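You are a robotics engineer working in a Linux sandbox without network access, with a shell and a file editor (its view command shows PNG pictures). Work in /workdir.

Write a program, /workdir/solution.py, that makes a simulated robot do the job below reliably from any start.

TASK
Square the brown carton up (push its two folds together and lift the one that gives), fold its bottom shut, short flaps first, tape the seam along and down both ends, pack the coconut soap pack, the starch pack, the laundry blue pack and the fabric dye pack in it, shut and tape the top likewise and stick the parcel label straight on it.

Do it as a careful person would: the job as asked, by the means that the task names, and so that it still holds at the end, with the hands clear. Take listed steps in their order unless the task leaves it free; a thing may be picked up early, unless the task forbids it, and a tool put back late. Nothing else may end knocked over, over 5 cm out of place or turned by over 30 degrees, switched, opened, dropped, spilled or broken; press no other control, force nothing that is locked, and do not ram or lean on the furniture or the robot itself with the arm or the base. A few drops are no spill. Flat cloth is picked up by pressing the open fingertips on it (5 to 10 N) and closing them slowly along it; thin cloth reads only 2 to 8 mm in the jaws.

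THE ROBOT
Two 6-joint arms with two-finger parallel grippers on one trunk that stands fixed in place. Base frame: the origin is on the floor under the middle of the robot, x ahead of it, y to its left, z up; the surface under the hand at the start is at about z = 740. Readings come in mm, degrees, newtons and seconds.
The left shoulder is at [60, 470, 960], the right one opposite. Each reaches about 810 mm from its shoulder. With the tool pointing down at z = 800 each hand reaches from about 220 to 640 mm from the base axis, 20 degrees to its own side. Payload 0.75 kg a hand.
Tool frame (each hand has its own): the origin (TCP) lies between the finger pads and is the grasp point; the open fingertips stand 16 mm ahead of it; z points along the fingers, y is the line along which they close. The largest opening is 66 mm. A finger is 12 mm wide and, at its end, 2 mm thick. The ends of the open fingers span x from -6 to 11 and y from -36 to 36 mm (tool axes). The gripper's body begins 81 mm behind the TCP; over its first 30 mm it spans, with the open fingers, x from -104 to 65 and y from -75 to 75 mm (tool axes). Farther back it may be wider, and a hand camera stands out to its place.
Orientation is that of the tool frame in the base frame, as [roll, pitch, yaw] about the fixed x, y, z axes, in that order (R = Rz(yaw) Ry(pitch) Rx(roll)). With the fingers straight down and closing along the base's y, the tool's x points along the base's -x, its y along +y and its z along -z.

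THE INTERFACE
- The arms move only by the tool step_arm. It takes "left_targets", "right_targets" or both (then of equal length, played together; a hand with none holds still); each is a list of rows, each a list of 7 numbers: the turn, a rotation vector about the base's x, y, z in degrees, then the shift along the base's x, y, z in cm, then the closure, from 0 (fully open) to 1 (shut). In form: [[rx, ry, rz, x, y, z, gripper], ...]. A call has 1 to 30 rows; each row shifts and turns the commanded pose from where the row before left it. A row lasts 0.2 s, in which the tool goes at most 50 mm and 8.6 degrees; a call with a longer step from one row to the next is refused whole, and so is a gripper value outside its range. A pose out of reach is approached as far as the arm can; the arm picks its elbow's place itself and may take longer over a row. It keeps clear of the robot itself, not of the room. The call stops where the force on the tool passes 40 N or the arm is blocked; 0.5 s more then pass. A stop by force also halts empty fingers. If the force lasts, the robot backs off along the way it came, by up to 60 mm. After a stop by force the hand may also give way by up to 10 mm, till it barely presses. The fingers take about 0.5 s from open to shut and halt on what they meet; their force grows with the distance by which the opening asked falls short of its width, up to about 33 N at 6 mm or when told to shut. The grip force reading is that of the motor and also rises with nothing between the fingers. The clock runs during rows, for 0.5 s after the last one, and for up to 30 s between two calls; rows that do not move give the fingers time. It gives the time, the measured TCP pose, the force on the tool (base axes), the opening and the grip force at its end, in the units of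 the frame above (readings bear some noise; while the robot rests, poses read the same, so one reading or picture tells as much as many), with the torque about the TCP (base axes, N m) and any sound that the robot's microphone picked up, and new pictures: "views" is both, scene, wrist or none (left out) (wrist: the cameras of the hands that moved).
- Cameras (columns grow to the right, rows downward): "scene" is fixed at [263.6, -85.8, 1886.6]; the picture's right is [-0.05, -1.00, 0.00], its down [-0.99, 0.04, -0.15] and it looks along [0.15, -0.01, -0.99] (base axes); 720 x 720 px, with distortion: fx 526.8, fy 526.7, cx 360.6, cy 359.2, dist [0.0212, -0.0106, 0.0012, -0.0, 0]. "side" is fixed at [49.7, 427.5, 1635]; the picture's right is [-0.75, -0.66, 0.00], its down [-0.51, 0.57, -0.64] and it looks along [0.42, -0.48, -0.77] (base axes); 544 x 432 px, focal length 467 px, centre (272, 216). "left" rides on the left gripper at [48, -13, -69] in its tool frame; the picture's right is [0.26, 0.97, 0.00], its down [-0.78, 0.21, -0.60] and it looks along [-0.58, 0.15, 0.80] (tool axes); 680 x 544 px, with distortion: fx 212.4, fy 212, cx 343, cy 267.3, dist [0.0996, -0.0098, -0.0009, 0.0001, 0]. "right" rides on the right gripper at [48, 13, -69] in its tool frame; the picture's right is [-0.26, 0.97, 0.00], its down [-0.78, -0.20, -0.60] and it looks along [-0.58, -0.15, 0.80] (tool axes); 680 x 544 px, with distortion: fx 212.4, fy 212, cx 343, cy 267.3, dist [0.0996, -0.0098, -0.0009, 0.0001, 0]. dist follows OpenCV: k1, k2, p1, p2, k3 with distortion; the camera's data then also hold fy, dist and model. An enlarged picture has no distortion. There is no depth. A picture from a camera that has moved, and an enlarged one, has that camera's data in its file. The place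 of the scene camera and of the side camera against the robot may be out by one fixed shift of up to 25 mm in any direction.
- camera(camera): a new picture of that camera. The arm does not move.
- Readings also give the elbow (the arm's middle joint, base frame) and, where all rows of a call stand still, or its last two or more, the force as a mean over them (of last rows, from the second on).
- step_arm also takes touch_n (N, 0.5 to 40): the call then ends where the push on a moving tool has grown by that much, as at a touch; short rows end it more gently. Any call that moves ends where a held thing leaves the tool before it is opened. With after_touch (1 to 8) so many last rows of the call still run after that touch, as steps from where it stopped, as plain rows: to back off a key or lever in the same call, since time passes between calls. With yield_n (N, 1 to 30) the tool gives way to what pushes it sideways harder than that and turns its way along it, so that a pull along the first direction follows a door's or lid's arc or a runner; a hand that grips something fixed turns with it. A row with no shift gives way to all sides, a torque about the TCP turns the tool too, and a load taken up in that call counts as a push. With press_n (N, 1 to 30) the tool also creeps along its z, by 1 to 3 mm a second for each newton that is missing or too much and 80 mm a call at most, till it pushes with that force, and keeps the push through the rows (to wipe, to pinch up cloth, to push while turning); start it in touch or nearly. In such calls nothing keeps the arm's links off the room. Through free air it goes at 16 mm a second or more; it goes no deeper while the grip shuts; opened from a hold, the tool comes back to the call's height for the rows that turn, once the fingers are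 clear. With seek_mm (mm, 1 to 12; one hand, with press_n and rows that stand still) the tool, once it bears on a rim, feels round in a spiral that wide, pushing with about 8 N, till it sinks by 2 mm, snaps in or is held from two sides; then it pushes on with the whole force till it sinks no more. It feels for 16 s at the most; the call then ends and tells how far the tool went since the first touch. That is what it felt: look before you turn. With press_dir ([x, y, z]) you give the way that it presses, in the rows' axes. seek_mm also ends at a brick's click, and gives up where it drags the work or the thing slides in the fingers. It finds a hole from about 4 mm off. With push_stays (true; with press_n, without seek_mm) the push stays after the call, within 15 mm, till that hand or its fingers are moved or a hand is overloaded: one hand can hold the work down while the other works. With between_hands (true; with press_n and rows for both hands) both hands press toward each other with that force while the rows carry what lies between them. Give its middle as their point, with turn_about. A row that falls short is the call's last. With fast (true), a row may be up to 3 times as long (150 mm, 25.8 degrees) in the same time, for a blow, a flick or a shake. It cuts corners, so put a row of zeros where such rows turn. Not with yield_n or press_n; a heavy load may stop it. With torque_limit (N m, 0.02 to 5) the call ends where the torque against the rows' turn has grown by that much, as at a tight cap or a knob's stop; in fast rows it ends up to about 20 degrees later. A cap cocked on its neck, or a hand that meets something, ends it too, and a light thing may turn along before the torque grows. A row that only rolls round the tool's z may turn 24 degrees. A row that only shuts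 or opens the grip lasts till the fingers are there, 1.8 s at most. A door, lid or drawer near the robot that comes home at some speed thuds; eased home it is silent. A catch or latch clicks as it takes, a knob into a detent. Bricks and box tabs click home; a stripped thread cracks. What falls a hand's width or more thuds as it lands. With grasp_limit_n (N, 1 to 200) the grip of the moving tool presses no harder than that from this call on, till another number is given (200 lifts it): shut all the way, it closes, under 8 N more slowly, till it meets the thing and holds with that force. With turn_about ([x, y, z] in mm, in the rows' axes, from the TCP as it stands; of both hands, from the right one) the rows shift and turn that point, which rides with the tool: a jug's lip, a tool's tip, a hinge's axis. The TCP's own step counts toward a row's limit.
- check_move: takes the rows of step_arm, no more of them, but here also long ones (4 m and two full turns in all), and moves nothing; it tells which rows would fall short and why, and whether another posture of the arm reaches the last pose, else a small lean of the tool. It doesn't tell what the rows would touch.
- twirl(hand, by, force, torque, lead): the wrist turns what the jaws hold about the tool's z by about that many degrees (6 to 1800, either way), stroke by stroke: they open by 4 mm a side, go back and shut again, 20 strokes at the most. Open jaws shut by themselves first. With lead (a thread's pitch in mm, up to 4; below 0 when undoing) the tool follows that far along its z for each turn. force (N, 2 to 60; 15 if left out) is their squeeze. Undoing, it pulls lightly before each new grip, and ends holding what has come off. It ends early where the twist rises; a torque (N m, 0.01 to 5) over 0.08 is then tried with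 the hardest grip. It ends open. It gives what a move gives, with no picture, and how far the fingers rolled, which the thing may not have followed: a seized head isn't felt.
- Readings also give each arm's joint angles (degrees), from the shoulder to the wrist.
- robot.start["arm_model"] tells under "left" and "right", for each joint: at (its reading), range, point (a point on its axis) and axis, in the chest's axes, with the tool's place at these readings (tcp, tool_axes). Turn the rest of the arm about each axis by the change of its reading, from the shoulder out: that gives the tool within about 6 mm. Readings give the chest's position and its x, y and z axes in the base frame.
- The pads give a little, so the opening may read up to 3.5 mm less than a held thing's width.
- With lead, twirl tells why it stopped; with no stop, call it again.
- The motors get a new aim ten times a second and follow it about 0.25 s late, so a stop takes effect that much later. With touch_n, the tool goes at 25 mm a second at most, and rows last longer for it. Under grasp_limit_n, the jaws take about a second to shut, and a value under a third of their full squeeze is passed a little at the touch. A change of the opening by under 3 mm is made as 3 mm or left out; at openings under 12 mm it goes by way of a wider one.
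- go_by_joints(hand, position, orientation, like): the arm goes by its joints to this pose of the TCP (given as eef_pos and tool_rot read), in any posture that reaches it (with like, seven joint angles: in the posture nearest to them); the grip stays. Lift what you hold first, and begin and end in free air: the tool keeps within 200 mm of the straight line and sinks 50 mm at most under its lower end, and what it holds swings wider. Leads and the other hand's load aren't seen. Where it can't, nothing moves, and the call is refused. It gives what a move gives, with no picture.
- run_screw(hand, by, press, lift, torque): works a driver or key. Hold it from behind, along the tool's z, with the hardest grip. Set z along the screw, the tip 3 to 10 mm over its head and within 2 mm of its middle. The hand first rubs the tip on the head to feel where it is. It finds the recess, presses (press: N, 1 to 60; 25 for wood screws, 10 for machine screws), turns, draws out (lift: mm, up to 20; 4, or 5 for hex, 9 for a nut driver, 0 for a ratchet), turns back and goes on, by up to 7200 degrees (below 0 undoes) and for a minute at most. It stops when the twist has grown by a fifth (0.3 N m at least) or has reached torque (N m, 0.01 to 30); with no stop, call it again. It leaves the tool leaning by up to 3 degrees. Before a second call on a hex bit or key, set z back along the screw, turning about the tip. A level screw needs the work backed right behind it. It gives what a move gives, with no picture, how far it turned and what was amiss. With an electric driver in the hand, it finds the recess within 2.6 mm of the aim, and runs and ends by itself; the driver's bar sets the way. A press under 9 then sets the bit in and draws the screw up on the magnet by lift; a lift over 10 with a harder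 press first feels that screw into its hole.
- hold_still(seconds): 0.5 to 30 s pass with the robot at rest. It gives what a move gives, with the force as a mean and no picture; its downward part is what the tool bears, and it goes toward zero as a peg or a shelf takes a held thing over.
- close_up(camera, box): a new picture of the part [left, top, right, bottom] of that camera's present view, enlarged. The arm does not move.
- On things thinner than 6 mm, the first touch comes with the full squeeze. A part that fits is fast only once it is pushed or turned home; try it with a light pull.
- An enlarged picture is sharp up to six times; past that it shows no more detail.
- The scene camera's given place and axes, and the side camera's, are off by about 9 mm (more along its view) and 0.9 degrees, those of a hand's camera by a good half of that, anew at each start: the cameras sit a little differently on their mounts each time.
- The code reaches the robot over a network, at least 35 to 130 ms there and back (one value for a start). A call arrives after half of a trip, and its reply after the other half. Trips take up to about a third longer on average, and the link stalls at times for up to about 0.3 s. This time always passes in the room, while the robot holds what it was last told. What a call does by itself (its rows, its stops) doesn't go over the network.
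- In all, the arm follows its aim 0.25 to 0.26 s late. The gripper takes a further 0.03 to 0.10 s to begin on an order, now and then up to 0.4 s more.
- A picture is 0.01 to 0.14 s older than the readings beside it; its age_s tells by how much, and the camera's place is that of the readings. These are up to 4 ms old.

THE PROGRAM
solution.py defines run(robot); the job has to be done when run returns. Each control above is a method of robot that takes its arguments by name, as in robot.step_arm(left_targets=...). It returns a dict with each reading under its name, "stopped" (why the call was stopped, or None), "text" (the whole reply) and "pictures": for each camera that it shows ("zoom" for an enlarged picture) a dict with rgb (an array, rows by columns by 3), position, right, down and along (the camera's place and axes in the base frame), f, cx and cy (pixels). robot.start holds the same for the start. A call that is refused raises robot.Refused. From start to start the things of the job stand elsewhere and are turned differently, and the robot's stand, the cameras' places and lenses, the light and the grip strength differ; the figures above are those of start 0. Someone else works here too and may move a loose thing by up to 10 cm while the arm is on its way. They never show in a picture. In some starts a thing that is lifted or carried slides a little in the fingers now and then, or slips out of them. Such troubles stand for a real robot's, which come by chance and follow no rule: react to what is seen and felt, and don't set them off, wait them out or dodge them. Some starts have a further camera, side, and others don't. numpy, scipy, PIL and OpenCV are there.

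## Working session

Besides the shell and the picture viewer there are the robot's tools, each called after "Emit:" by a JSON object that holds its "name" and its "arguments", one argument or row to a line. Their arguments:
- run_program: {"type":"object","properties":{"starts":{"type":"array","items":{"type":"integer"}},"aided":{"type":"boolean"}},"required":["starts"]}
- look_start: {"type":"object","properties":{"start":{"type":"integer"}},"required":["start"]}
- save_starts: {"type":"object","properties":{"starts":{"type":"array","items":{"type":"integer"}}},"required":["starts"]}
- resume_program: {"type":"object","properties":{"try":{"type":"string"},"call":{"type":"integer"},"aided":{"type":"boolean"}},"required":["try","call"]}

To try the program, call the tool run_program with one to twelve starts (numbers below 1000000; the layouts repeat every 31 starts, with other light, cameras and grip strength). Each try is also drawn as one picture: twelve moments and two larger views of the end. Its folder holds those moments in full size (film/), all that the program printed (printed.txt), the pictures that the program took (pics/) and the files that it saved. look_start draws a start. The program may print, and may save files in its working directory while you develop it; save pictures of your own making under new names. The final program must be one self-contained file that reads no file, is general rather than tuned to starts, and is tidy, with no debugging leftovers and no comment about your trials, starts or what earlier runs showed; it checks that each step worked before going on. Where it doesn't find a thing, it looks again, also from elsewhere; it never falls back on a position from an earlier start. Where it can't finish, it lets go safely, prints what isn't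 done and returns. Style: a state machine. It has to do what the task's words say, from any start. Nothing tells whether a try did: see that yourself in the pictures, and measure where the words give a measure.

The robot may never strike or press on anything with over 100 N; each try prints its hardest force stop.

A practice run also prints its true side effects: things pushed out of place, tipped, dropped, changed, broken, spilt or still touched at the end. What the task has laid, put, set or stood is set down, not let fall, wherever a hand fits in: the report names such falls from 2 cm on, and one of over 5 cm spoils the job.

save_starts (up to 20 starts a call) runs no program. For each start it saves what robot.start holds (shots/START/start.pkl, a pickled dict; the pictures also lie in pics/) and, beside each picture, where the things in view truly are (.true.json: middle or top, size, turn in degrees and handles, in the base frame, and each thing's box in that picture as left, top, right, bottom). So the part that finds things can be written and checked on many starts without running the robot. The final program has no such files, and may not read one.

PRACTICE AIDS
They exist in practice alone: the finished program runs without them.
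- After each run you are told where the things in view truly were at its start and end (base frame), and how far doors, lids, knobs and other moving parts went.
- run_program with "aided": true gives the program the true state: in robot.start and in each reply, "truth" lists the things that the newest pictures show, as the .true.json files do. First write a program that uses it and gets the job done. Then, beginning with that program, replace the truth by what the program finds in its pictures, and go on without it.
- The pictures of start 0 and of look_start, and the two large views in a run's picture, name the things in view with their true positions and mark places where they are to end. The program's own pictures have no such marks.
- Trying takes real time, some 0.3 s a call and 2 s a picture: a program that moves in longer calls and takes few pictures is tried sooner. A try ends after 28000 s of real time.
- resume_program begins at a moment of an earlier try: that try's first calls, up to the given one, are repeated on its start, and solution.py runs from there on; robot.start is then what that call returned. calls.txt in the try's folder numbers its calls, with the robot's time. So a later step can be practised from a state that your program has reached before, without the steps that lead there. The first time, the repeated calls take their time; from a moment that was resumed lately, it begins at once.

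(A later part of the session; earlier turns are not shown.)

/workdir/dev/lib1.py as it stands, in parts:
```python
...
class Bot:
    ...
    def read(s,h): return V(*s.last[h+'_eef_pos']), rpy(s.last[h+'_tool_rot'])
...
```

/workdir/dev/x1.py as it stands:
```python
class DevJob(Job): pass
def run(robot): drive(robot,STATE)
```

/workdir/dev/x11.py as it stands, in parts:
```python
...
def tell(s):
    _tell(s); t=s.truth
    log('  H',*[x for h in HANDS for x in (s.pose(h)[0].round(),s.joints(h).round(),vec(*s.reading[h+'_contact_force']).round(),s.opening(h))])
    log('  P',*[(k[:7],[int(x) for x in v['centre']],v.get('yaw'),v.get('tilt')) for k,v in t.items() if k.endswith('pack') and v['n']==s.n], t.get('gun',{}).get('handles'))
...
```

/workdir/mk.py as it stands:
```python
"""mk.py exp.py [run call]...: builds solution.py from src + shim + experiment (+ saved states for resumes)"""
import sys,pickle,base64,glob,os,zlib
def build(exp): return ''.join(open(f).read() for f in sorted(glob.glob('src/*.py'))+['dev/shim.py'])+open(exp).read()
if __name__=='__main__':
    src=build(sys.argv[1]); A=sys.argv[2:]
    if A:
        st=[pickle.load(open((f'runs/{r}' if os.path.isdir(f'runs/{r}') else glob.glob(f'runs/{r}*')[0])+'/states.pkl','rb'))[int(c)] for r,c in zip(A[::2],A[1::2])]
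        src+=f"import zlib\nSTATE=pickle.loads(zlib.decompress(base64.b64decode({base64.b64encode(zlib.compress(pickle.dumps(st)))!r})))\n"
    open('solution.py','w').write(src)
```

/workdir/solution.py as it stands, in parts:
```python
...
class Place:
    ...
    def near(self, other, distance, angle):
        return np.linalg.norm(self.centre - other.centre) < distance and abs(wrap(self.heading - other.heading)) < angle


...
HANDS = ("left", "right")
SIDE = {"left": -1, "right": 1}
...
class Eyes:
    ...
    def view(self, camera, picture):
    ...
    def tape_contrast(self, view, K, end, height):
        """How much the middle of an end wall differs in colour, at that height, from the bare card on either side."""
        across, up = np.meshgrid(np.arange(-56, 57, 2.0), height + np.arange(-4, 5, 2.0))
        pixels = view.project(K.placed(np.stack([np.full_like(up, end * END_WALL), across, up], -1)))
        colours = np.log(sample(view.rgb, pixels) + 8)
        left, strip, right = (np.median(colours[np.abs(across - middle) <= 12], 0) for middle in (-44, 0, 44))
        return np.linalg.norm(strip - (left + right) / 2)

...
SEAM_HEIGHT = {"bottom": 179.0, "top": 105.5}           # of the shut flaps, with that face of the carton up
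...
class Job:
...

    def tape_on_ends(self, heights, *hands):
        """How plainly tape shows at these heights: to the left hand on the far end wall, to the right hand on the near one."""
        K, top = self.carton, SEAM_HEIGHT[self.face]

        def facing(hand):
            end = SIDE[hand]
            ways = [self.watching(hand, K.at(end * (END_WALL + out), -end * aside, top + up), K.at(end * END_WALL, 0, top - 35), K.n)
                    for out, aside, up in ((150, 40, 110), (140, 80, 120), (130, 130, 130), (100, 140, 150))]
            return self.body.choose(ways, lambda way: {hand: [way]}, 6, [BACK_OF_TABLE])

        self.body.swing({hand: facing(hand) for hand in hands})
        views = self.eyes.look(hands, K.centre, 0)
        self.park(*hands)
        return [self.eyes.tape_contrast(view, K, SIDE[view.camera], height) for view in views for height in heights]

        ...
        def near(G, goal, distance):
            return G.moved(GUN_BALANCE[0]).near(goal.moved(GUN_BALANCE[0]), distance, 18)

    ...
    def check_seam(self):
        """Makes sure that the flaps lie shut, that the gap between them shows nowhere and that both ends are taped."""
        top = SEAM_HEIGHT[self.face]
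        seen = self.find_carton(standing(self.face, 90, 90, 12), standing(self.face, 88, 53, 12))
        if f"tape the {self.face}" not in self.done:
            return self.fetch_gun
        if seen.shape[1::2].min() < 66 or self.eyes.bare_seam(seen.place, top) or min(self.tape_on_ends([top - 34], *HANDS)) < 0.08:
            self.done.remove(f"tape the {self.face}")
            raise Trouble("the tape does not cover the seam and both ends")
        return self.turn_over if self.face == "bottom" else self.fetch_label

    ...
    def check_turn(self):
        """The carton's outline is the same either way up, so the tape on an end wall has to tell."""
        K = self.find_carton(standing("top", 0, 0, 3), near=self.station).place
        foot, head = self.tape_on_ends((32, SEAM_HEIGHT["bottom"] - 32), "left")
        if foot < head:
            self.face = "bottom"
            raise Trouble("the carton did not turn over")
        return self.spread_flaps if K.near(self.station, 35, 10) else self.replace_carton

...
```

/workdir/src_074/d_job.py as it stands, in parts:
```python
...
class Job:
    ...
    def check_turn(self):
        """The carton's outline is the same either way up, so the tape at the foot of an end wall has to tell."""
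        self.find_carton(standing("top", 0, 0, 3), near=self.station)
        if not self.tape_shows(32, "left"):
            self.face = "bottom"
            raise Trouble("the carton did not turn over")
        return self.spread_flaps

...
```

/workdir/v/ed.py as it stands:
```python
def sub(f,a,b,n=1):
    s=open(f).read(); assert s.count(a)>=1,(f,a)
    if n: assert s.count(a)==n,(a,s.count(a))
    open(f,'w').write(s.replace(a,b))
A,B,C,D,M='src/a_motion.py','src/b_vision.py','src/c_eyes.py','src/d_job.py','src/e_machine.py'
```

```bash
cd /workdir && python3 - <<'E'
exec(open('v/ed.py').read())
sub(D,'''    def tape_on_ends(self, heights, *hands):
        """How plainly tape shows at these heights: to the left hand on the far end wall, to the right hand on the near one."""''','''    def tape_on_ends(self, height, *hands):
        """How plainly tape shows at that height, at the least: the left hand looks at the far end, the right one at the near."""''')
sub(D,'''        return [self.eyes.tape_contrast(view, K, SIDE[view.camera], height) for view in views for height in heights]''','''        return min(self.eyes.tape_contrast(view, K, SIDE[view.camera], height) for view in views)''')
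sub(D,'''min(self.tape_on_ends([top - 34], *HANDS)) < 0.08''','''self.tape_on_ends(top - 34, *HANDS) < 0.08''')
sub(D,'''so the tape on an end wall has to tell."""''','''so the tape at the foot of an end wall has to tell."""''')
sub(D,'''        foot, head = self.tape_on_ends((32, SEAM_HEIGHT["bottom"] - 32), "left")
        if foot < head:
''','''        if self.tape_on_ends(32, "left") < 0.22:
''')
E
grep -n "tape_on_ends" src/*.py; grep -n "tape_contrast" dev/fake.py; python3 mk.py dev/x1.py && timeout 200 python3 dev/fake.py 15 | tail -2; cp -r src src_086; cat src/*.py > solution.py; python3 -m py_compile solution.py; diff runs/085_start147/solution.py solution.py; grep -n -i -E "open\(|pickle|truth|debug|start [0-9]|run [0-9]|TODO" solution.py
```

```text
src/d_job.py:169:    def tape_on_ends(self, height, *hands):
src/d_job.py:791:        if seen.shape[1::2].min() < 66 or self.eyes.bare_seam(seen.place, top) or self.tape_on_ends(top - 34, *HANDS) < 0.08:
src/d_job.py:844:        if self.tape_on_ends(32, "left") < 0.22:
59:_taped=Eyes.tape_contrast; Eyes.tape_contrast=lambda *a:_taped(*a)*0+1/a[-1]*40
UNDONE []
cpu 24.552778959274292
1079,1080c1079,1080
<     def tape_on_ends(self, heights, *hands):
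<         """How plainly tape shows at these heights: to the left hand on the far end wall, to the right hand on the near one."""
---
>     def tape_on_ends(self, height, *hands):
>         """How plainly tape shows at that height, at the least: the left hand looks at the far end, the right one at the near."""
1092c1092
<         return [self.eyes.tape_contrast(view, K, SIDE[view.camera], height) for view in views for height in heights]
---
>         return min(self.eyes.tape_contrast(view, K, SIDE[view.camera], height) for view in views)
1701c1701
<         if seen.shape[1::2].min() < 66 or self.eyes.bare_seam(seen.place, top) or min(self.tape_on_ends([top - 34], *HANDS)) < 0.08:
---
>         if seen.shape[1::2].min() < 66 or self.eyes.bare_seam(seen.place, top) or self.tape_on_ends(top - 34, *HANDS) < 0.08:
1752c1752
<         """The carton's outline is the same either way up, so the tape on an end wall has to tell."""
---
>         """The carton's outline is the same either way up, so the tape at the foot of an end wall has to tell."""
1754,1755c1754
<         foot, head = self.tape_on_ends((32, SEAM_HEIGHT["bottom"] - 32), "left")
<         if foot < head:
---
>         if self.tape_on_ends(32, "left") < 0.22:
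```

Emit:
{"name": "run_program", "arguments": {
  "starts": [140,148,149,150,151,152,153,154,155,156,157,158],
  "aided": false
}}

```text
start 140: the program ran to its end; ended at 956 s after 493 calls; force stops 0; side effects: none; picture: runs/086_start140/film.png
truly, at the start (base frame, mm): brown carton middle [407.0, -42.0, 742.0], turned -92.0 degrees; coconut soap pack middle [549.0, 207.0, 762.0], turned 127.0 degrees; brown carton inside top [362.0, -40.0, 818.0], turned -92.0 degrees; starch pack middle [619.0, 260.0, 761.0], turned 127.0 degrees; laundry blue pack middle [472.0, 309.0, 759.0], turned 127.0 degrees; fabric dye pack middle [542.0, 362.0, 758.0], turned 127.0 degrees; parcel label middle [371.0, -566.0, 815.0], turned -100.0 degrees; brown carton back bottom flap middle [313.0, -188.0, 751.0], turned to 0.0 degrees (shut 90.0, open 0.0); brown carton front bottom flap middle [318.0, -38.0, 742.0], turned to 0.0 degrees (shut 90.0, open 0.0); brown carton back wall middle [401.0, -191.0, 751.0], turned to 178.0 degrees (shut 90.0, open 0.0); brown carton left bottom flap middle [323.0, -3.0, 748.0], turned to 0.0 degrees (shut 90.0, open 0.0); brown carton left wall middle [408.0, -6.0, 748.0], turned to 2.0 degrees (shut 90.0, open 0.0); brown carton back top flap middle [490.0, -195.0, 751.0], turned to 0.0 degrees (shut 90.0, open 0.0); brown carton front top flap middle [495.0, -45.0, 742.0], turned to 0.0 degrees (shut 90.0, open 0.0); brown carton left top flap middle [493.0, -9.0, 748.0], turned to 0.0 degrees (shut 90.0, open 0.0); goods tray middle [545.0, 285.0, 745.0], turned 37.0 degrees
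truly, at the end (base frame, mm): brown carton middle [346.0, -96.0, 792.0], turned 152.0 degrees; coconut soap pack middle [412.0, -85.0, 765.0], turned 155.0 degrees; brown carton inside top [382.0, -28.0, 748.0], turned 152.0 degrees; starch pack middle [442.0, -23.0, 764.0], turned 154.0 degrees; laundry blue pack middle [323.0, -32.0, 762.0], turned 151.0 degrees; fabric dye pack middle [351.0, 27.0, 761.0], turned 153.0 degrees; parcel label middle [403.0, -4.0, 845.0], turned 61.0 degrees; blue tape gun middle [447.0, -413.0, 769.0], turned -4.0 degrees; label feeder middle [396.0, -571.0, 777.0], turned -100.0 degrees; brown carton front top flap middle [364.0, -62.0, 843.0], turned to 90.3 degrees (shut 90.0, open 0.0); brown carton left top flap middle [448.0, -62.0, 839.0], turned to 90.3 degrees (shut 90.0, open 0.0); brown carton back top flap middle [401.0, 6.0, 843.0], turned to 90.3 degrees (shut 90.0, open 0.0); brown carton right top flap middle [317.0, 6.0, 839.0], turned to 90.5 degrees (shut 90.0, open 0.0); goods tray middle [545.0, 285.0, 745.0], turned 37.0 degrees; brown carton left wall middle [481.0, -80.0, 792.0], turned to 90.3 degrees (shut 90.0, open 0.0); brown carton back wall middle [419.0, 40.0, 792.0], turned to 89.7 degrees (shut 90.0, open 0.0)
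truly, parts that move: brown carton back bottom flap turns from 90 (shut) to 0 (open) degrees: 0 at the start, -8 to 90.9 on the way, 90 at the end; brown carton front bottom flap turns from 90 (shut) to 0 (open) degrees: 0 at the start, -1.5 to 90.9 on the way, 90 at the end; brown carton back wall turns from 90 (shut) to 0 (open) degrees: 178 at the start, 45 to 178 on the way, 89.7 at the end; brown carton left bottom flap turns from 90 (shut) to 0 (open) degrees: 0 at the start, 0 to 164.4 on the way, 89.7 at the end; brown carton left wall turns from 90 (shut) to 0 (open) degrees: 2 at the start, 2 to 135 on the way, 90.3 at the end; brown carton back top flap turns from 90 (shut) to 0 (open) degrees: 0 at the start, -73.3 to 90.5 on the way, 90.3 at the end; brown carton front top flap turns from 90 (shut) to 0 (open) degrees: 0 at the start, -64.8 to 90.5 on the way, 90.3 at the end; brown carton left top flap turns from 90 (shut) to 0 (open) degrees: 0 at the start, 0 to 136.7 on the way, 90.3 at the end
fetch_pack: stopped in row 5 (left hand): the held thing left the tool; the commanded pose is now the measured one.
The parcel is packed, taped and labelled.

start 148: the program ran to its end; ended at 969 s after 498 calls; force stops 0; side effects: none; picture: runs/086_start148/film.png
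truly, at the start (base frame, mm): brown carton middle [390.0, -56.0, 742.0], turned -103.0 degrees; coconut soap pack middle [550.0, 316.0, 762.0], turned -35.0 degrees; brown carton inside top [346.0, -47.0, 818.0], turned -103.0 degrees; starch pack middle [499.0, 244.0, 761.0], turned -35.0 degrees; laundry blue pack middle [655.0, 242.0, 759.0], turned -35.0 degrees; fabric dye pack middle [604.0, 170.0, 758.0], turned -35.0 degrees; parcel label middle [398.0, -620.0, 815.0], turned -67.0 degrees; brown carton left bottom flap middle [314.0, -3.0, 748.0], turned to 0.0 degrees (shut 90.0, open 0.0); brown carton left wall middle [397.0, -22.0, 748.0], turned to 2.0 degrees (shut 90.0, open 0.0); brown carton front bottom flap middle [303.0, -37.0, 742.0], turned to 0.0 degrees (shut 90.0, open 0.0); brown carton back bottom flap middle [270.0, -183.0, 751.0], turned to 0.0 degrees (shut 90.0, open 0.0); brown carton back wall middle [357.0, -203.0, 751.0], turned to 178.0 degrees (shut 90.0, open 0.0); brown carton left top flap middle [480.0, -40.0, 748.0], turned to 0.0 degrees (shut 90.0, open 0.0); brown carton front top flap middle [476.0, -76.0, 742.0], turned to 0.0 degrees (shut 90.0, open 0.0); brown carton back top flap middle [444.0, -222.0, 751.0], turned to 0.0 degrees (shut 90.0, open 0.0); goods tray middle [577.0, 243.0, 745.0], turned -125.0 degrees
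truly, at the end (base frame, mm): brown carton middle [333.0, -81.0, 792.0], turned 154.0 degrees; coconut soap pack middle [393.0, -65.0, 765.0], turned -24.0 degrees; brown carton inside top [367.0, -12.0, 748.0], turned 154.0 degrees; starch pack middle [431.0, -6.0, 764.0], turned -25.0 degrees; laundry blue pack middle [314.0, -19.0, 762.0], turned 156.0 degrees; fabric dye pack middle [341.0, 36.0, 761.0], turned 153.0 degrees; parcel label middle [381.0, 16.0, 845.0], turned -115.0 degrees; blue tape gun middle [457.0, -393.0, 769.0], turned 3.0 degrees; label feeder middle [422.0, -610.0, 777.0], turned -67.0 degrees; brown carton back top flap middle [385.0, 23.0, 843.0], turned to 90.3 degrees (shut 90.0, open 0.0); brown carton front top flap middle [350.0, -46.0, 843.0], turned to 90.3 degrees (shut 90.0, open 0.0); brown carton right top flap middle [301.0, 20.0, 839.0], turned to 90.2 degrees (shut 90.0, open 0.0); brown carton back wall middle [401.0, 57.0, 792.0], turned to 89.7 degrees (shut 90.0, open 0.0); brown carton left top flap middle [433.0, -44.0, 839.0], turned to 90.0 degrees (shut 90.0, open 0.0); brown carton right wall middle [267.0, 37.0, 792.0], turned to 90.3 degrees (shut 90.0, open 0.0); brown carton left wall middle [468.0, -61.0, 792.0], turned to 90.3 degrees (shut 90.0, open 0.0)
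truly, parts that move: brown carton left bottom flap turns from 90 (shut) to 0 (open) degrees: 0 at the start, 0 to 165.1 on the way, 89.7 at the end; brown carton left wall turns from 90 (shut) to 0 (open) degrees: 2 at the start, 2 to 135 on the way, 90.3 at the end; brown carton front bottom flap turns from 90 (shut) to 0 (open) degrees: 0 at the start, -1.5 to 90.7 on the way, 90 at the end; brown carton back bottom flap turns from 90 (shut) to 0 (open) degrees: 0 at the start, -8.5 to 90.9 on the way, 90 at the end; brown carton back wall turns from 90 (shut) to 0 (open) degrees: 178 at the start, 45 to 178 on the way, 89.7 at the end; brown carton left top flap turns from 90 (shut) to 0 (open) degrees: 0 at the start, 0 to 136.7 on the way, 90 at the end; brown carton front top flap turns from 90 (shut) to 0 (open) degrees: 0 at the start, -61.9 to 90.6 on the way, 90.3 at the end; brown carton back top flap turns from 90 (shut) to 0 (open) degrees: 0 at the start, -75.4 to 90.6 on the way, 90.3 at the end
The parcel is packed, taped and labelled.

start 149: the program ran to its end; ended at 1018 s after 521 calls; force stops 0; side effects: none; picture: runs/086_start149/film.png
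truly, at the start (base frame, mm): brown carton middle [395.0, 128.0, 742.0], turned -65.0 degrees; coconut soap pack middle [601.0, 435.0, 762.0], turned -170.0 degrees; brown carton inside top [355.0, 109.0, 818.0], turned -65.0 degrees; starch pack middle [585.0, 521.0, 761.0], turned -170.0 degrees; laundry blue pack middle [475.0, 412.0, 759.0], turned -170.0 degrees; fabric dye pack middle [459.0, 499.0, 758.0], turned -170.0 degrees; parcel label middle [415.0, -413.0, 815.0], turned -104.0 degrees; brown carton back bottom flap middle [377.0, -46.0, 751.0], turned to 0.0 degrees (shut 90.0, open 0.0); brown carton front bottom flap middle [314.0, 90.0, 742.0], turned to 0.0 degrees (shut 90.0, open 0.0); brown carton left bottom flap middle [303.0, 124.0, 748.0], turned to 0.0 degrees (shut 90.0, open 0.0); brown carton back wall middle [458.0, -9.0, 751.0], turned to 178.0 degrees (shut 90.0, open 0.0); brown carton left wall middle [380.0, 159.0, 748.0], turned to 2.0 degrees (shut 90.0, open 0.0); blue tape gun middle [450.0, -186.0, 769.0], turned 0.0 degrees; brown carton back top flap middle [539.0, 29.0, 751.0], turned to 0.0 degrees (shut 90.0, open 0.0); brown carton front top flap middle [476.0, 165.0, 742.0], turned to 0.0 degrees (shut 90.0, open 0.0); brown carton left top flap middle [457.0, 195.0, 748.0], turned to 0.0 degrees (shut 90.0, open 0.0)
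truly, at the end (base frame, mm): brown carton middle [338.0, -81.0, 792.0], turned 153.0 degrees; coconut soap pack middle [406.0, -70.0, 765.0], turned 156.0 degrees; brown carton inside top [372.0, -12.0, 748.0], turned 153.0 degrees; starch pack middle [435.0, -8.0, 764.0], turned 153.0 degrees; laundry blue pack middle [318.0, -19.0, 762.0], turned 153.0 degrees; fabric dye pack middle [348.0, 39.0, 761.0], turned 154.0 degrees; parcel label middle [389.0, 10.0, 845.0], turned 63.0 degrees; label feeder middle [440.0, -419.0, 777.0], turned -104.0 degrees; blue tape gun middle [455.0, -206.0, 769.0], turned 0.0 degrees; brown carton front top flap middle [355.0, -47.0, 843.0], turned to 90.3 degrees (shut 90.0, open 0.0); brown carton back top flap middle [391.0, 22.0, 843.0], turned to 90.3 degrees (shut 90.0, open 0.0); brown carton left top flap middle [439.0, -45.0, 839.0], turned to 90.0 degrees (shut 90.0, open 0.0); brown carton right top flap middle [307.0, 20.0, 839.0], turned to 90.0 degrees (shut 90.0, open 0.0); brown carton back wall middle [408.0, 56.0, 792.0], turned to 89.7 degrees (shut 90.0, open 0.0); brown carton left wall middle [473.0, -63.0, 792.0], turned to 90.3 degrees (shut 90.0, open 0.0); brown carton right wall middle [273.0, 38.0, 792.0], turned to 90.3 degrees (shut 90.0, open 0.0)
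truly, parts that move: brown carton back bottom flap turns from 90 (shut) to 0 (open) degrees: 0 at the start, -6.7 to 90.9 on the way, 90 at the end; brown carton front bottom flap turns from 90 (shut) to 0 (open) degrees: 0 at the start, -1.2 to 91 on the way, 90 at the end; brown carton left bottom flap turns from 90 (shut) to 0 (open) degrees: 0 at the start, 0 to 165.5 on the way, 89.7 at the end; brown carton back wall turns from 90 (shut) to 0 (open) degrees: 178 at the start, 45 to 178 on the way, 89.7 at the end; brown carton left wall turns from 90 (shut) to 0 (open) degrees: 2 at the start, 2 to 135 on the way, 90.3 at the end; brown carton back top flap turns from 90 (shut) to 0 (open) degrees: 0 at the start, -77.7 to 90.7 on the way, 90.3 at the end; brown carton front top flap turns from 90 (shut) to 0 (open) degrees: 0 at the start, -64.4 to 90.7 on the way, 90.3 at the end; brown carton left top flap turns from 90 (shut) to 0 (open) degrees: 0 at the start, 0 to 136.7 on the way, 90 at the end
square: the carton did not stay square.
The parcel is packed, taped and labelled.

start 150: the program ran to its end; ended at 936 s after 490 calls; force stops 0; side effects: none; picture: runs/086_start150/film.png
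truly, at the start (base frame, mm): brown carton middle [446.0, -10.0, 742.0], turned -90.0 degrees; coconut soap pack middle [422.0, 349.0, 762.0], turned -62.0 degrees; brown carton inside top [401.0, -10.0, 818.0], turned -90.0 degrees; starch pack middle [344.0, 308.0, 761.0], turned -62.0 degrees; laundry blue pack middle [481.0, 236.0, 759.0], turned -62.0 degrees; fabric dye pack middle [404.0, 195.0, 758.0], turned -62.0 degrees; parcel label middle [401.0, -515.0, 815.0], turned -98.0 degrees; brown carton back bottom flap middle [357.0, -160.0, 751.0], turned to 0.0 degrees (shut 90.0, open 0.0); brown carton back wall middle [446.0, -160.0, 751.0], turned to 178.0 degrees (shut 90.0, open 0.0); brown carton front bottom flap middle [357.0, -10.0, 742.0], turned to 0.0 degrees (shut 90.0, open 0.0); brown carton left bottom flap middle [361.0, 25.0, 748.0], turned to 0.0 degrees (shut 90.0, open 0.0); brown carton left wall middle [446.0, 25.0, 748.0], turned to 2.0 degrees (shut 90.0, open 0.0); brown carton back top flap middle [535.0, -160.0, 751.0], turned to 0.0 degrees (shut 90.0, open 0.0); brown carton front top flap middle [535.0, -10.0, 742.0], turned to 0.0 degrees (shut 90.0, open 0.0); goods tray middle [413.0, 272.0, 745.0], turned -152.0 degrees; brown carton left top flap middle [531.0, 25.0, 748.0], turned to 0.0 degrees (shut 90.0, open 0.0)
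truly, at the end (base frame, mm): brown carton middle [341.0, -91.0, 792.0], turned 154.0 degrees; coconut soap pack middle [406.0, -80.0, 765.0], turned -24.0 degrees; brown carton inside top [375.0, -22.0, 748.0], turned 154.0 degrees; starch pack middle [438.0, -17.0, 764.0], turned -25.0 degrees; laundry blue pack middle [321.0, -26.0, 762.0], turned -25.0 degrees; fabric dye pack middle [349.0, 26.0, 761.0], turned 155.0 degrees; parcel label middle [393.0, 2.0, 845.0], turned 63.0 degrees; blue tape gun middle [447.0, -346.0, 769.0], turned 7.0 degrees; label feeder middle [427.0, -518.0, 777.0], turned -98.0 degrees; brown carton front top flap middle [358.0, -56.0, 843.0], turned to 90.3 degrees (shut 90.0, open 0.0); goods tray middle [413.0, 272.0, 745.0], turned -152.0 degrees; brown carton left top flap middle [442.0, -54.0, 839.0], turned to 90.0 degrees (shut 90.0, open 0.0); brown carton back top flap middle [393.0, 12.0, 843.0], turned to 90.3 degrees (shut 90.0, open 0.0); brown carton right top flap middle [309.0, 10.0, 839.0], turned to 90.0 degrees (shut 90.0, open 0.0); brown carton left wall middle [476.0, -72.0, 792.0], turned to 90.6 degrees (shut 90.0, open 0.0); brown carton back wall middle [410.0, 46.0, 792.0], turned to 89.4 degrees (shut 90.0, open 0.0)
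truly, parts that move: brown carton back bottom flap turns from 90 (shut) to 0 (open) degrees: 0 at the start, -6.9 to 90.8 on the way, 90 at the end; brown carton back wall turns from 90 (shut) to 0 (open) degrees: 178 at the start, 45 to 178 on the way, 89.4 at the end; brown carton front bottom flap turns from 90 (shut) to 0 (open) degrees: 0 at the start, -1.5 to 90.7 on the way, 90 at the end; brown carton left bottom flap turns from 90 (shut) to 0 (open) degrees: 0 at the start, 0 to 165.2 on the way, 89.7 at the end; brown carton left wall turns from 90 (shut) to 0 (open) degrees: 2 at the start, 2 to 135 on the way, 90.6 at the end; brown carton back top flap turns from 90 (shut) to 0 (open) degrees: 0 at the start, -75.1 to 90.6 on the way, 90.3 at the end; brown carton front top flap turns from 90 (shut) to 0 (open) degrees: 0 at the start, -66.2 to 90.6 on the way, 90.3 at the end; brown carton left top flap turns from 90 (shut) to 0 (open) degrees: 0 at the start, 0 to 136.8 on the way, 90 at the end
The parcel is packed, taped and labelled.

start 151: the program ran to its end; ended at 945 s after 482 calls; force stops 0; side effects: none; picture: runs/086_start151/film.png
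truly, at the start (base frame, mm): brown carton middle [496.0, 90.0, 742.0], turned -90.0 degrees; coconut soap pack middle [463.0, 314.0, 762.0], turned 77.0 degrees; brown carton inside top [451.0, 90.0, 818.0], turned -90.0 degrees; starch pack middle [548.0, 294.0, 761.0], turned 77.0 degrees; laundry blue pack middle [492.0, 438.0, 759.0], turned 77.0 degrees; fabric dye pack middle [577.0, 418.0, 758.0], turned 77.0 degrees; parcel label middle [470.0, -422.0, 815.0], turned -90.0 degrees; goods tray middle [520.0, 366.0, 745.0], turned -13.0 degrees; brown carton left bottom flap middle [411.0, 125.0, 748.0], turned to 0.0 degrees (shut 90.0, open 0.0); brown carton back bottom flap middle [407.0, -60.0, 751.0], turned to 0.0 degrees (shut 90.0, open 0.0); brown carton left wall middle [496.0, 125.0, 748.0], turned to 2.0 degrees (shut 90.0, open 0.0); brown carton front bottom flap middle [407.0, 90.0, 742.0], turned to 0.0 degrees (shut 90.0, open 0.0); brown carton back wall middle [496.0, -60.0, 751.0], turned to 178.0 degrees (shut 90.0, open 0.0); brown carton left top flap middle [581.0, 125.0, 748.0], turned to 0.0 degrees (shut 90.0, open 0.0); brown carton front top flap middle [585.0, 90.0, 742.0], turned to 0.0 degrees (shut 90.0, open 0.0); brown carton back top flap middle [585.0, -60.0, 751.0], turned to 0.0 degrees (shut 90.0, open 0.0)
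truly, at the end (base frame, mm): brown carton middle [329.0, -86.0, 792.0], turned 156.0 degrees; coconut soap pack middle [395.0, -76.0, 765.0], turned -22.0 degrees; brown carton inside top [360.0, -16.0, 748.0], turned 156.0 degrees; starch pack middle [424.0, -7.0, 764.0], turned -22.0 degrees; laundry blue pack middle [303.0, -25.0, 762.0], turned -26.0 degrees; fabric dye pack middle [333.0, 34.0, 761.0], turned -23.0 degrees; parcel label middle [374.0, 18.0, 845.0], turned -113.0 degrees; label feeder middle [496.0, -422.0, 777.0], turned -90.0 degrees; blue tape gun middle [509.0, -264.0, 769.0], turned -1.0 degrees; brown carton front top flap middle [344.0, -51.0, 843.0], turned to 90.4 degrees (shut 90.0, open 0.0); brown carton back top flap middle [376.0, 20.0, 843.0], turned to 90.4 degrees (shut 90.0, open 0.0); brown carton right top flap middle [292.0, 14.0, 838.0], turned to 91.2 degrees (shut 90.0, open 0.0); brown carton left top flap middle [428.0, -45.0, 838.0], turned to 91.0 degrees (shut 90.0, open 0.0); brown carton back wall middle [391.0, 55.0, 792.0], turned to 89.7 degrees (shut 90.0, open 0.0); goods tray middle [520.0, 366.0, 745.0], turned -13.0 degrees; brown carton left wall middle [463.0, -60.0, 792.0], turned to 90.3 degrees (shut 90.0, open 0.0)
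truly, parts that move: brown carton left bottom flap turns from 90 (shut) to 0 (open) degrees: 0 at the start, 0 to 165.4 on the way, 89.7 at the end; brown carton back bottom flap turns from 90 (shut) to 0 (open) degrees: 0 at the start, -7.1 to 90.9 on the way, 90 at the end; brown carton left wall turns from 90 (shut) to 0 (open) degrees: 2 at the start, 2 to 135 on the way, 90.3 at the end; brown carton front bottom flap turns from 90 (shut) to 0 (open) degrees: 0 at the start, -1.5 to 91 on the way, 90 at the end; brown carton back wall turns from 90 (shut) to 0 (open) degrees: 178 at the start, 45 to 178 on the way, 89.7 at the end; brown carton left top flap turns from 90 (shut) to 0 (open) degrees: 0 at the start, 0 to 136.7 on the way, 91 at the end; brown carton front top flap turns from 90 (shut) to 0 (open) degrees: 0 at the start, -64.2 to 90.7 on the way, 90.4 at the end; brown carton back top flap turns from 90 (shut) to 0 (open) degrees: 0 at the start, -75.3 to 90.7 on the way, 90.4 at the end
The parcel is packed, taped and labelled.

start 152: the program ran to its end; ended at 978 s after 513 calls; force stops 0; side effects: none; picture: runs/086_start152/film.png
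truly, at the start (base frame, mm): brown carton middle [436.0, 77.0, 742.0], turned -101.0 degrees; coconut soap pack middle [565.0, 369.0, 762.0], turned -178.0 degrees; brown carton inside top [393.0, 86.0, 818.0], turned -101.0 degrees; starch pack middle [562.0, 457.0, 761.0], turned -178.0 degrees; laundry blue pack middle [438.0, 363.0, 759.0], turned -178.0 degrees; fabric dye pack middle [434.0, 451.0, 758.0], turned -178.0 degrees; parcel label middle [406.0, -469.0, 815.0], turned -73.0 degrees; brown carton back bottom flap middle [320.0, -52.0, 751.0], turned to 0.0 degrees (shut 90.0, open 0.0); brown carton front bottom flap middle [349.0, 95.0, 742.0], turned to 0.0 degrees (shut 90.0, open 0.0); brown carton back wall middle [407.0, -70.0, 751.0], turned to 178.0 degrees (shut 90.0, open 0.0); brown carton left bottom flap middle [360.0, 128.0, 748.0], turned to 0.0 degrees (shut 90.0, open 0.0); goods tray middle [500.0, 410.0, 745.0], turned 92.0 degrees; brown carton left wall middle [443.0, 112.0, 748.0], turned to 2.0 degrees (shut 90.0, open 0.0); brown carton back top flap middle [494.0, -87.0, 751.0], turned to 0.0 degrees (shut 90.0, open 0.0); brown carton front top flap middle [523.0, 60.0, 742.0], turned to 0.0 degrees (shut 90.0, open 0.0); brown carton left top flap middle [526.0, 95.0, 748.0], turned to 0.0 degrees (shut 90.0, open 0.0)
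truly, at the end (base frame, mm): brown carton middle [332.0, -87.0, 792.0], turned 156.0 degrees; coconut soap pack middle [401.0, -73.0, 765.0], turned 158.0 degrees; brown carton inside top [364.0, -17.0, 748.0], turned 156.0 degrees; starch pack middle [427.0, -9.0, 764.0], turned 157.0 degrees; laundry blue pack middle [310.0, -23.0, 762.0], turned 156.0 degrees; fabric dye pack middle [334.0, 36.0, 761.0], turned 158.0 degrees; parcel label middle [376.0, 8.0, 845.0], turned -114.0 degrees; label feeder middle [431.0, -462.0, 777.0], turned -73.0 degrees; blue tape gun middle [501.0, -273.0, 769.0], turned 13.0 degrees; brown carton front top flap middle [348.0, -52.0, 843.0], turned to 90.2 degrees (shut 90.0, open 0.0); brown carton back top flap middle [382.0, 17.0, 843.0], turned to 90.3 degrees (shut 90.0, open 0.0); brown carton left top flap middle [432.0, -47.0, 839.0], turned to 90.0 degrees (shut 90.0, open 0.0); brown carton right top flap middle [298.0, 13.0, 839.0], turned to 90.0 degrees (shut 90.0, open 0.0); brown carton back wall middle [397.0, 52.0, 792.0], turned to 89.4 degrees (shut 90.0, open 0.0); goods tray middle [500.0, 410.0, 745.0], turned 92.0 degrees; brown carton left wall middle [467.0, -64.0, 792.0], turned to 90.6 degrees (shut 90.0, open 0.0)
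truly, parts that move: brown carton back bottom flap turns from 90 (shut) to 0 (open) degrees: 0 at the start, -7.6 to 90.7 on the way, 90 at the end; brown carton front bottom flap turns from 90 (shut) to 0 (open) degrees: 0 at the start, -1.5 to 90.6 on the way, 90 at the end; brown carton back wall turns from 90 (shut) to 0 (open) degrees: 178 at the start, 45 to 178 on the way, 89.4 at the end; brown carton left bottom flap turns from 90 (shut) to 0 (open) degrees: 0 at the start, 0 to 164 on the way, 89.7 at the end; brown carton left wall turns from 90 (shut) to 0 (open) degrees: 2 at the start, 2 to 135 on the way, 90.6 at the end; brown carton back top flap turns from 90 (shut) to 0 (open) degrees: 0 at the start, -74.1 to 90.6 on the way, 90.3 at the end; brown carton front top flap turns from 90 (shut) to 0 (open) degrees: 0 at the start, -63.8 to 90.7 on the way, 90.2 at the end; brown carton left top flap turns from 90 (shut) to 0 (open) degrees: 0 at the start, 0 to 136.8 on the way, 90 at the end
fetch_pack: stopped in row 6 (left hand): the held thing left the tool; the commanded pose is now the measured one.
The parcel is packed, taped and labelled.

start 153: the program ran to its end; ended at 984 s after 514 calls; force stops 0; side effects: none; picture: runs/086_start153/film.png
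truly, at the start (base frame, mm): brown carton middle [446.0, 40.0, 742.0], turned -90.0 degrees; coconut soap pack middle [442.0, 435.0, 762.0], turned -10.0 degrees; brown carton inside top [401.0, 40.0, 818.0], turned -90.0 degrees; starch pack middle [426.0, 348.0, 761.0], turned -10.0 degrees; laundry blue pack middle [568.0, 412.0, 759.0], turned -10.0 degrees; fabric dye pack middle [552.0, 326.0, 758.0], turned -10.0 degrees; parcel label middle [420.0, -472.0, 815.0], turned -90.0 degrees; brown carton back bottom flap middle [357.0, -110.0, 751.0], turned to 0.0 degrees (shut 90.0, open 0.0); brown carton front bottom flap middle [357.0, 40.0, 742.0], turned to 0.0 degrees (shut 90.0, open 0.0); goods tray middle [497.0, 380.0, 745.0], turned -100.0 degrees; brown carton left bottom flap middle [361.0, 75.0, 748.0], turned to 0.0 degrees (shut 90.0, open 0.0); brown carton back wall middle [446.0, -110.0, 751.0], turned to 178.0 degrees (shut 90.0, open 0.0); brown carton left wall middle [446.0, 75.0, 748.0], turned to 2.0 degrees (shut 90.0, open 0.0); brown carton back top flap middle [535.0, -110.0, 751.0], turned to 0.0 degrees (shut 90.0, open 0.0); brown carton front top flap middle [535.0, 40.0, 742.0], turned to 0.0 degrees (shut 90.0, open 0.0); brown carton left top flap middle [531.0, 75.0, 748.0], turned to 0.0 degrees (shut 90.0, open 0.0)
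truly, at the end (base frame, mm): brown carton middle [325.0, -88.0, 792.0], turned 151.0 degrees; coconut soap pack middle [395.0, -82.0, 765.0], turned -23.0 degrees; brown carton inside top [362.0, -21.0, 748.0], turned 151.0 degrees; starch pack middle [422.0, -16.0, 764.0], turned -30.0 degrees; laundry blue pack middle [300.0, -22.0, 762.0], turned -32.0 degrees; fabric dye pack middle [337.0, 36.0, 761.0], turned -29.0 degrees; parcel label middle [378.0, 8.0, 845.0], turned -120.0 degrees; label feeder middle [446.0, -472.0, 777.0], turned -90.0 degrees; blue tape gun middle [458.0, -315.0, 769.0], turned 0.0 degrees; brown carton front top flap middle [343.0, -54.0, 843.0], turned to 90.3 degrees (shut 90.0, open 0.0); brown carton back top flap middle [382.0, 13.0, 843.0], turned to 90.3 degrees (shut 90.0, open 0.0); brown carton right top flap middle [298.0, 15.0, 839.0], turned to 90.0 degrees (shut 90.0, open 0.0); brown carton left top flap middle [427.0, -56.0, 839.0], turned to 90.0 degrees (shut 90.0, open 0.0); goods tray middle [497.0, 380.0, 745.0], turned -100.0 degrees; brown carton back wall middle [400.0, 46.0, 792.0], turned to 89.6 degrees (shut 90.0, open 0.0); brown carton left wall middle [460.0, -75.0, 792.0], turned to 90.4 degrees (shut 90.0, open 0.0)
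truly, parts that move: brown carton back bottom flap turns from 90 (shut) to 0 (open) degrees: 0 at the start, -7.2 to 90.7 on the way, 90 at the end; brown carton front bottom flap turns from 90 (shut) to 0 (open) degrees: 0 at the start, -1.5 to 90.9 on the way, 90 at the end; brown carton left bottom flap turns from 90 (shut) to 0 (open) degrees: 0 at the start, 0 to 156.7 on the way, 89.7 at the end; brown carton back wall turns from 90 (shut) to 0 (open) degrees: 178 at the start, 45 to 178 on the way, 89.6 at the end; brown carton left wall turns from 90 (shut) to 0 (open) degrees: 2 at the start, 2 to 135 on the way, 90.4 at the end; brown carton back top flap turns from 90 (shut) to 0 (open) degrees: 0 at the start, -77.3 to 90.8 on the way, 90.3 at the end; brown carton front top flap turns from 90 (shut) to 0 (open) degrees: 0 at the start, -64 to 90.9 on the way, 90.3 at the end; brown carton left top flap turns from 90 (shut) to 0 (open) degrees: 0 at the start, 0 to 136.8 on the way, 90 at the end
fetch_gun: stopped in row 7 (right hand): the held thing left the tool; the commanded pose is now the measured one.
The parcel is packed, taped and labelled.

start 154: the program ran to its end; ended at 966 s after 495 calls; force stops 0; side effects: none; picture: runs/086_start154/film.png
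truly, at the start (base frame, mm): brown carton middle [472.0, 40.0, 742.0], turned -88.0 degrees; coconut soap pack middle [578.0, 283.0, 762.0], turned 142.0 degrees; brown carton inside top [427.0, 38.0, 818.0], turned -88.0 degrees; starch pack middle [632.0, 352.0, 761.0], turned 142.0 degrees; laundry blue pack middle [477.0, 362.0, 759.0], turned 142.0 degrees; fabric dye pack middle [531.0, 431.0, 758.0], turned 142.0 degrees; parcel label middle [445.0, -459.0, 815.0], turned -103.0 degrees; brown carton back bottom flap middle [388.0, -113.0, 751.0], turned to 0.0 degrees (shut 90.0, open 0.0); brown carton front bottom flap middle [383.0, 37.0, 742.0], turned to 0.0 degrees (shut 90.0, open 0.0); brown carton left bottom flap middle [385.0, 72.0, 748.0], turned to 0.0 degrees (shut 90.0, open 0.0); brown carton back wall middle [477.0, -110.0, 751.0], turned to 178.0 degrees (shut 90.0, open 0.0); goods tray middle [555.0, 357.0, 745.0], turned 52.0 degrees; brown carton left wall middle [470.0, 75.0, 748.0], turned to 2.0 degrees (shut 90.0, open 0.0); brown carton back top flap middle [565.0, -107.0, 751.0], turned to 0.0 degrees (shut 90.0, open 0.0); brown carton left top flap middle [555.0, 78.0, 748.0], turned to 0.0 degrees (shut 90.0, open 0.0); brown carton front top flap middle [560.0, 43.0, 742.0], turned to 0.0 degrees (shut 90.0, open 0.0)
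truly, at the end (base frame, mm): brown carton middle [332.0, -93.0, 792.0], turned 153.0 degrees; coconut soap pack middle [402.0, -83.0, 765.0], turned 155.0 degrees; brown carton inside top [367.0, -25.0, 748.0], turned 153.0 degrees; starch pack middle [431.0, -21.0, 764.0], turned 155.0 degrees; laundry blue pack middle [314.0, -31.0, 762.0], turned 153.0 degrees; fabric dye pack middle [342.0, 29.0, 761.0], turned 153.0 degrees; parcel label middle [384.0, -4.0, 845.0], turned 64.0 degrees; label feeder middle [471.0, -465.0, 777.0], turned -103.0 degrees; blue tape gun middle [517.0, -286.0, 769.0], turned -5.0 degrees; brown carton front top flap middle [349.0, -59.0, 843.0], turned to 90.3 degrees (shut 90.0, open 0.0); brown carton left top flap middle [434.0, -59.0, 839.0], turned to 90.1 degrees (shut 90.0, open 0.0); brown carton back top flap middle [387.0, 9.0, 843.0], turned to 90.3 degrees (shut 90.0, open 0.0); brown carton right top flap middle [302.0, 8.0, 839.0], turned to 90.2 degrees (shut 90.0, open 0.0); brown carton back wall middle [404.0, 43.0, 792.0], turned to 89.4 degrees (shut 90.0, open 0.0); brown carton left wall middle [467.0, -77.0, 792.0], turned to 90.6 degrees (shut 90.0, open 0.0); goods tray middle [555.0, 357.0, 745.0], turned 52.0 degrees
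truly, parts that move: brown carton back bottom flap turns from 90 (shut) to 0 (open) degrees: 0 at the start, -7.4 to 90.8 on the way, 90 at the end; brown carton front bottom flap turns from 90 (shut) to 0 (open) degrees: 0 at the start, -1.5 to 90.8 on the way, 90 at the end; brown carton left bottom flap turns from 90 (shut) to 0 (open) degrees: 0 at the start, 0 to 165.6 on the way, 89.7 at the end; brown carton back wall turns from 90 (shut) to 0 (open) degrees: 178 at the start, 45 to 178 on the way, 89.4 at the end; brown carton left wall turns from 90 (shut) to 0 (open) degrees: 2 at the start, 2 to 135 on the way, 90.6 at the end; brown carton back top flap turns from 90 (shut) to 0 (open) degrees: 0 at the start, -75 to 90.6 on the way, 90.3 at the end; brown carton left top flap turns from 90 (shut) to 0 (open) degrees: 0 at the start, 0 to 136.8 on the way, 90.1 at the end; brown carton front top flap turns from 90 (shut) to 0 (open) degrees: 0 at the start, -63.8 to 90.6 on the way, 90.3 at the end
The parcel is packed, taped and labelled.

start 155: the program ran to its end; ended at 956 s after 480 calls; force stops 0; side effects: none; picture: runs/086_start155/film.png
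truly, at the start (base frame, mm): brown carton middle [407.0, -59.0, 742.0], turned -99.0 degrees; coconut soap pack middle [347.0, 238.0, 762.0], turned 37.0 degrees; brown carton inside top [363.0, -53.0, 818.0], turned -99.0 degrees; starch pack middle [400.0, 168.0, 761.0], turned 37.0 degrees; laundry blue pack middle [449.0, 315.0, 759.0], turned 37.0 degrees; fabric dye pack middle [502.0, 245.0, 758.0], turned 37.0 degrees; parcel label middle [483.0, -575.0, 815.0], turned -115.0 degrees; brown carton back bottom flap middle [296.0, -194.0, 751.0], turned to 0.0 degrees (shut 90.0, open 0.0); brown carton back wall middle [384.0, -208.0, 751.0], turned to 178.0 degrees (shut 90.0, open 0.0); goods tray middle [425.0, 241.0, 745.0], turned -53.0 degrees; brown carton left bottom flap middle [328.0, -12.0, 748.0], turned to 0.0 degrees (shut 90.0, open 0.0); brown carton front bottom flap middle [319.0, -46.0, 742.0], turned to 0.0 degrees (shut 90.0, open 0.0); brown carton left wall middle [412.0, -25.0, 748.0], turned to 2.0 degrees (shut 90.0, open 0.0); brown carton back top flap middle [472.0, -221.0, 751.0], turned to 0.0 degrees (shut 90.0, open 0.0); brown carton front top flap middle [495.0, -73.0, 742.0], turned to 0.0 degrees (shut 90.0, open 0.0); brown carton left top flap middle [496.0, -38.0, 748.0], turned to 0.0 degrees (shut 90.0, open 0.0)
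truly, at the end (base frame, mm): brown carton middle [330.0, -95.0, 792.0], turned 154.0 degrees; coconut soap pack middle [398.0, -85.0, 765.0], turned 159.0 degrees; brown carton inside top [364.0, -26.0, 748.0], turned 154.0 degrees; starch pack middle [425.0, -21.0, 764.0], turned 156.0 degrees; laundry blue pack middle [312.0, -34.0, 762.0], turned -27.0 degrees; fabric dye pack middle [341.0, 19.0, 761.0], turned -28.0 degrees; parcel label middle [373.0, 3.0, 845.0], turned -116.0 degrees; blue tape gun middle [475.0, -410.0, 769.0], turned -4.0 degrees; label feeder middle [506.0, -586.0, 777.0], turned -115.0 degrees; goods tray middle [425.0, 241.0, 745.0], turned -53.0 degrees; brown carton back top flap middle [382.0, 9.0, 843.0], turned to 90.3 degrees (shut 90.0, open 0.0); brown carton front top flap middle [347.0, -60.0, 843.0], turned to 90.3 degrees (shut 90.0, open 0.0); brown carton right top flap middle [298.0, 6.0, 839.0], turned to 90.5 degrees (shut 90.0, open 0.0); brown carton left top flap middle [431.0, -58.0, 839.0], turned to 90.3 degrees (shut 90.0, open 0.0); brown carton back wall middle [399.0, 43.0, 792.0], turned to 89.7 degrees (shut 90.0, open 0.0); brown carton left wall middle [465.0, -75.0, 792.0], turned to 90.3 degrees (shut 90.0, open 0.0)
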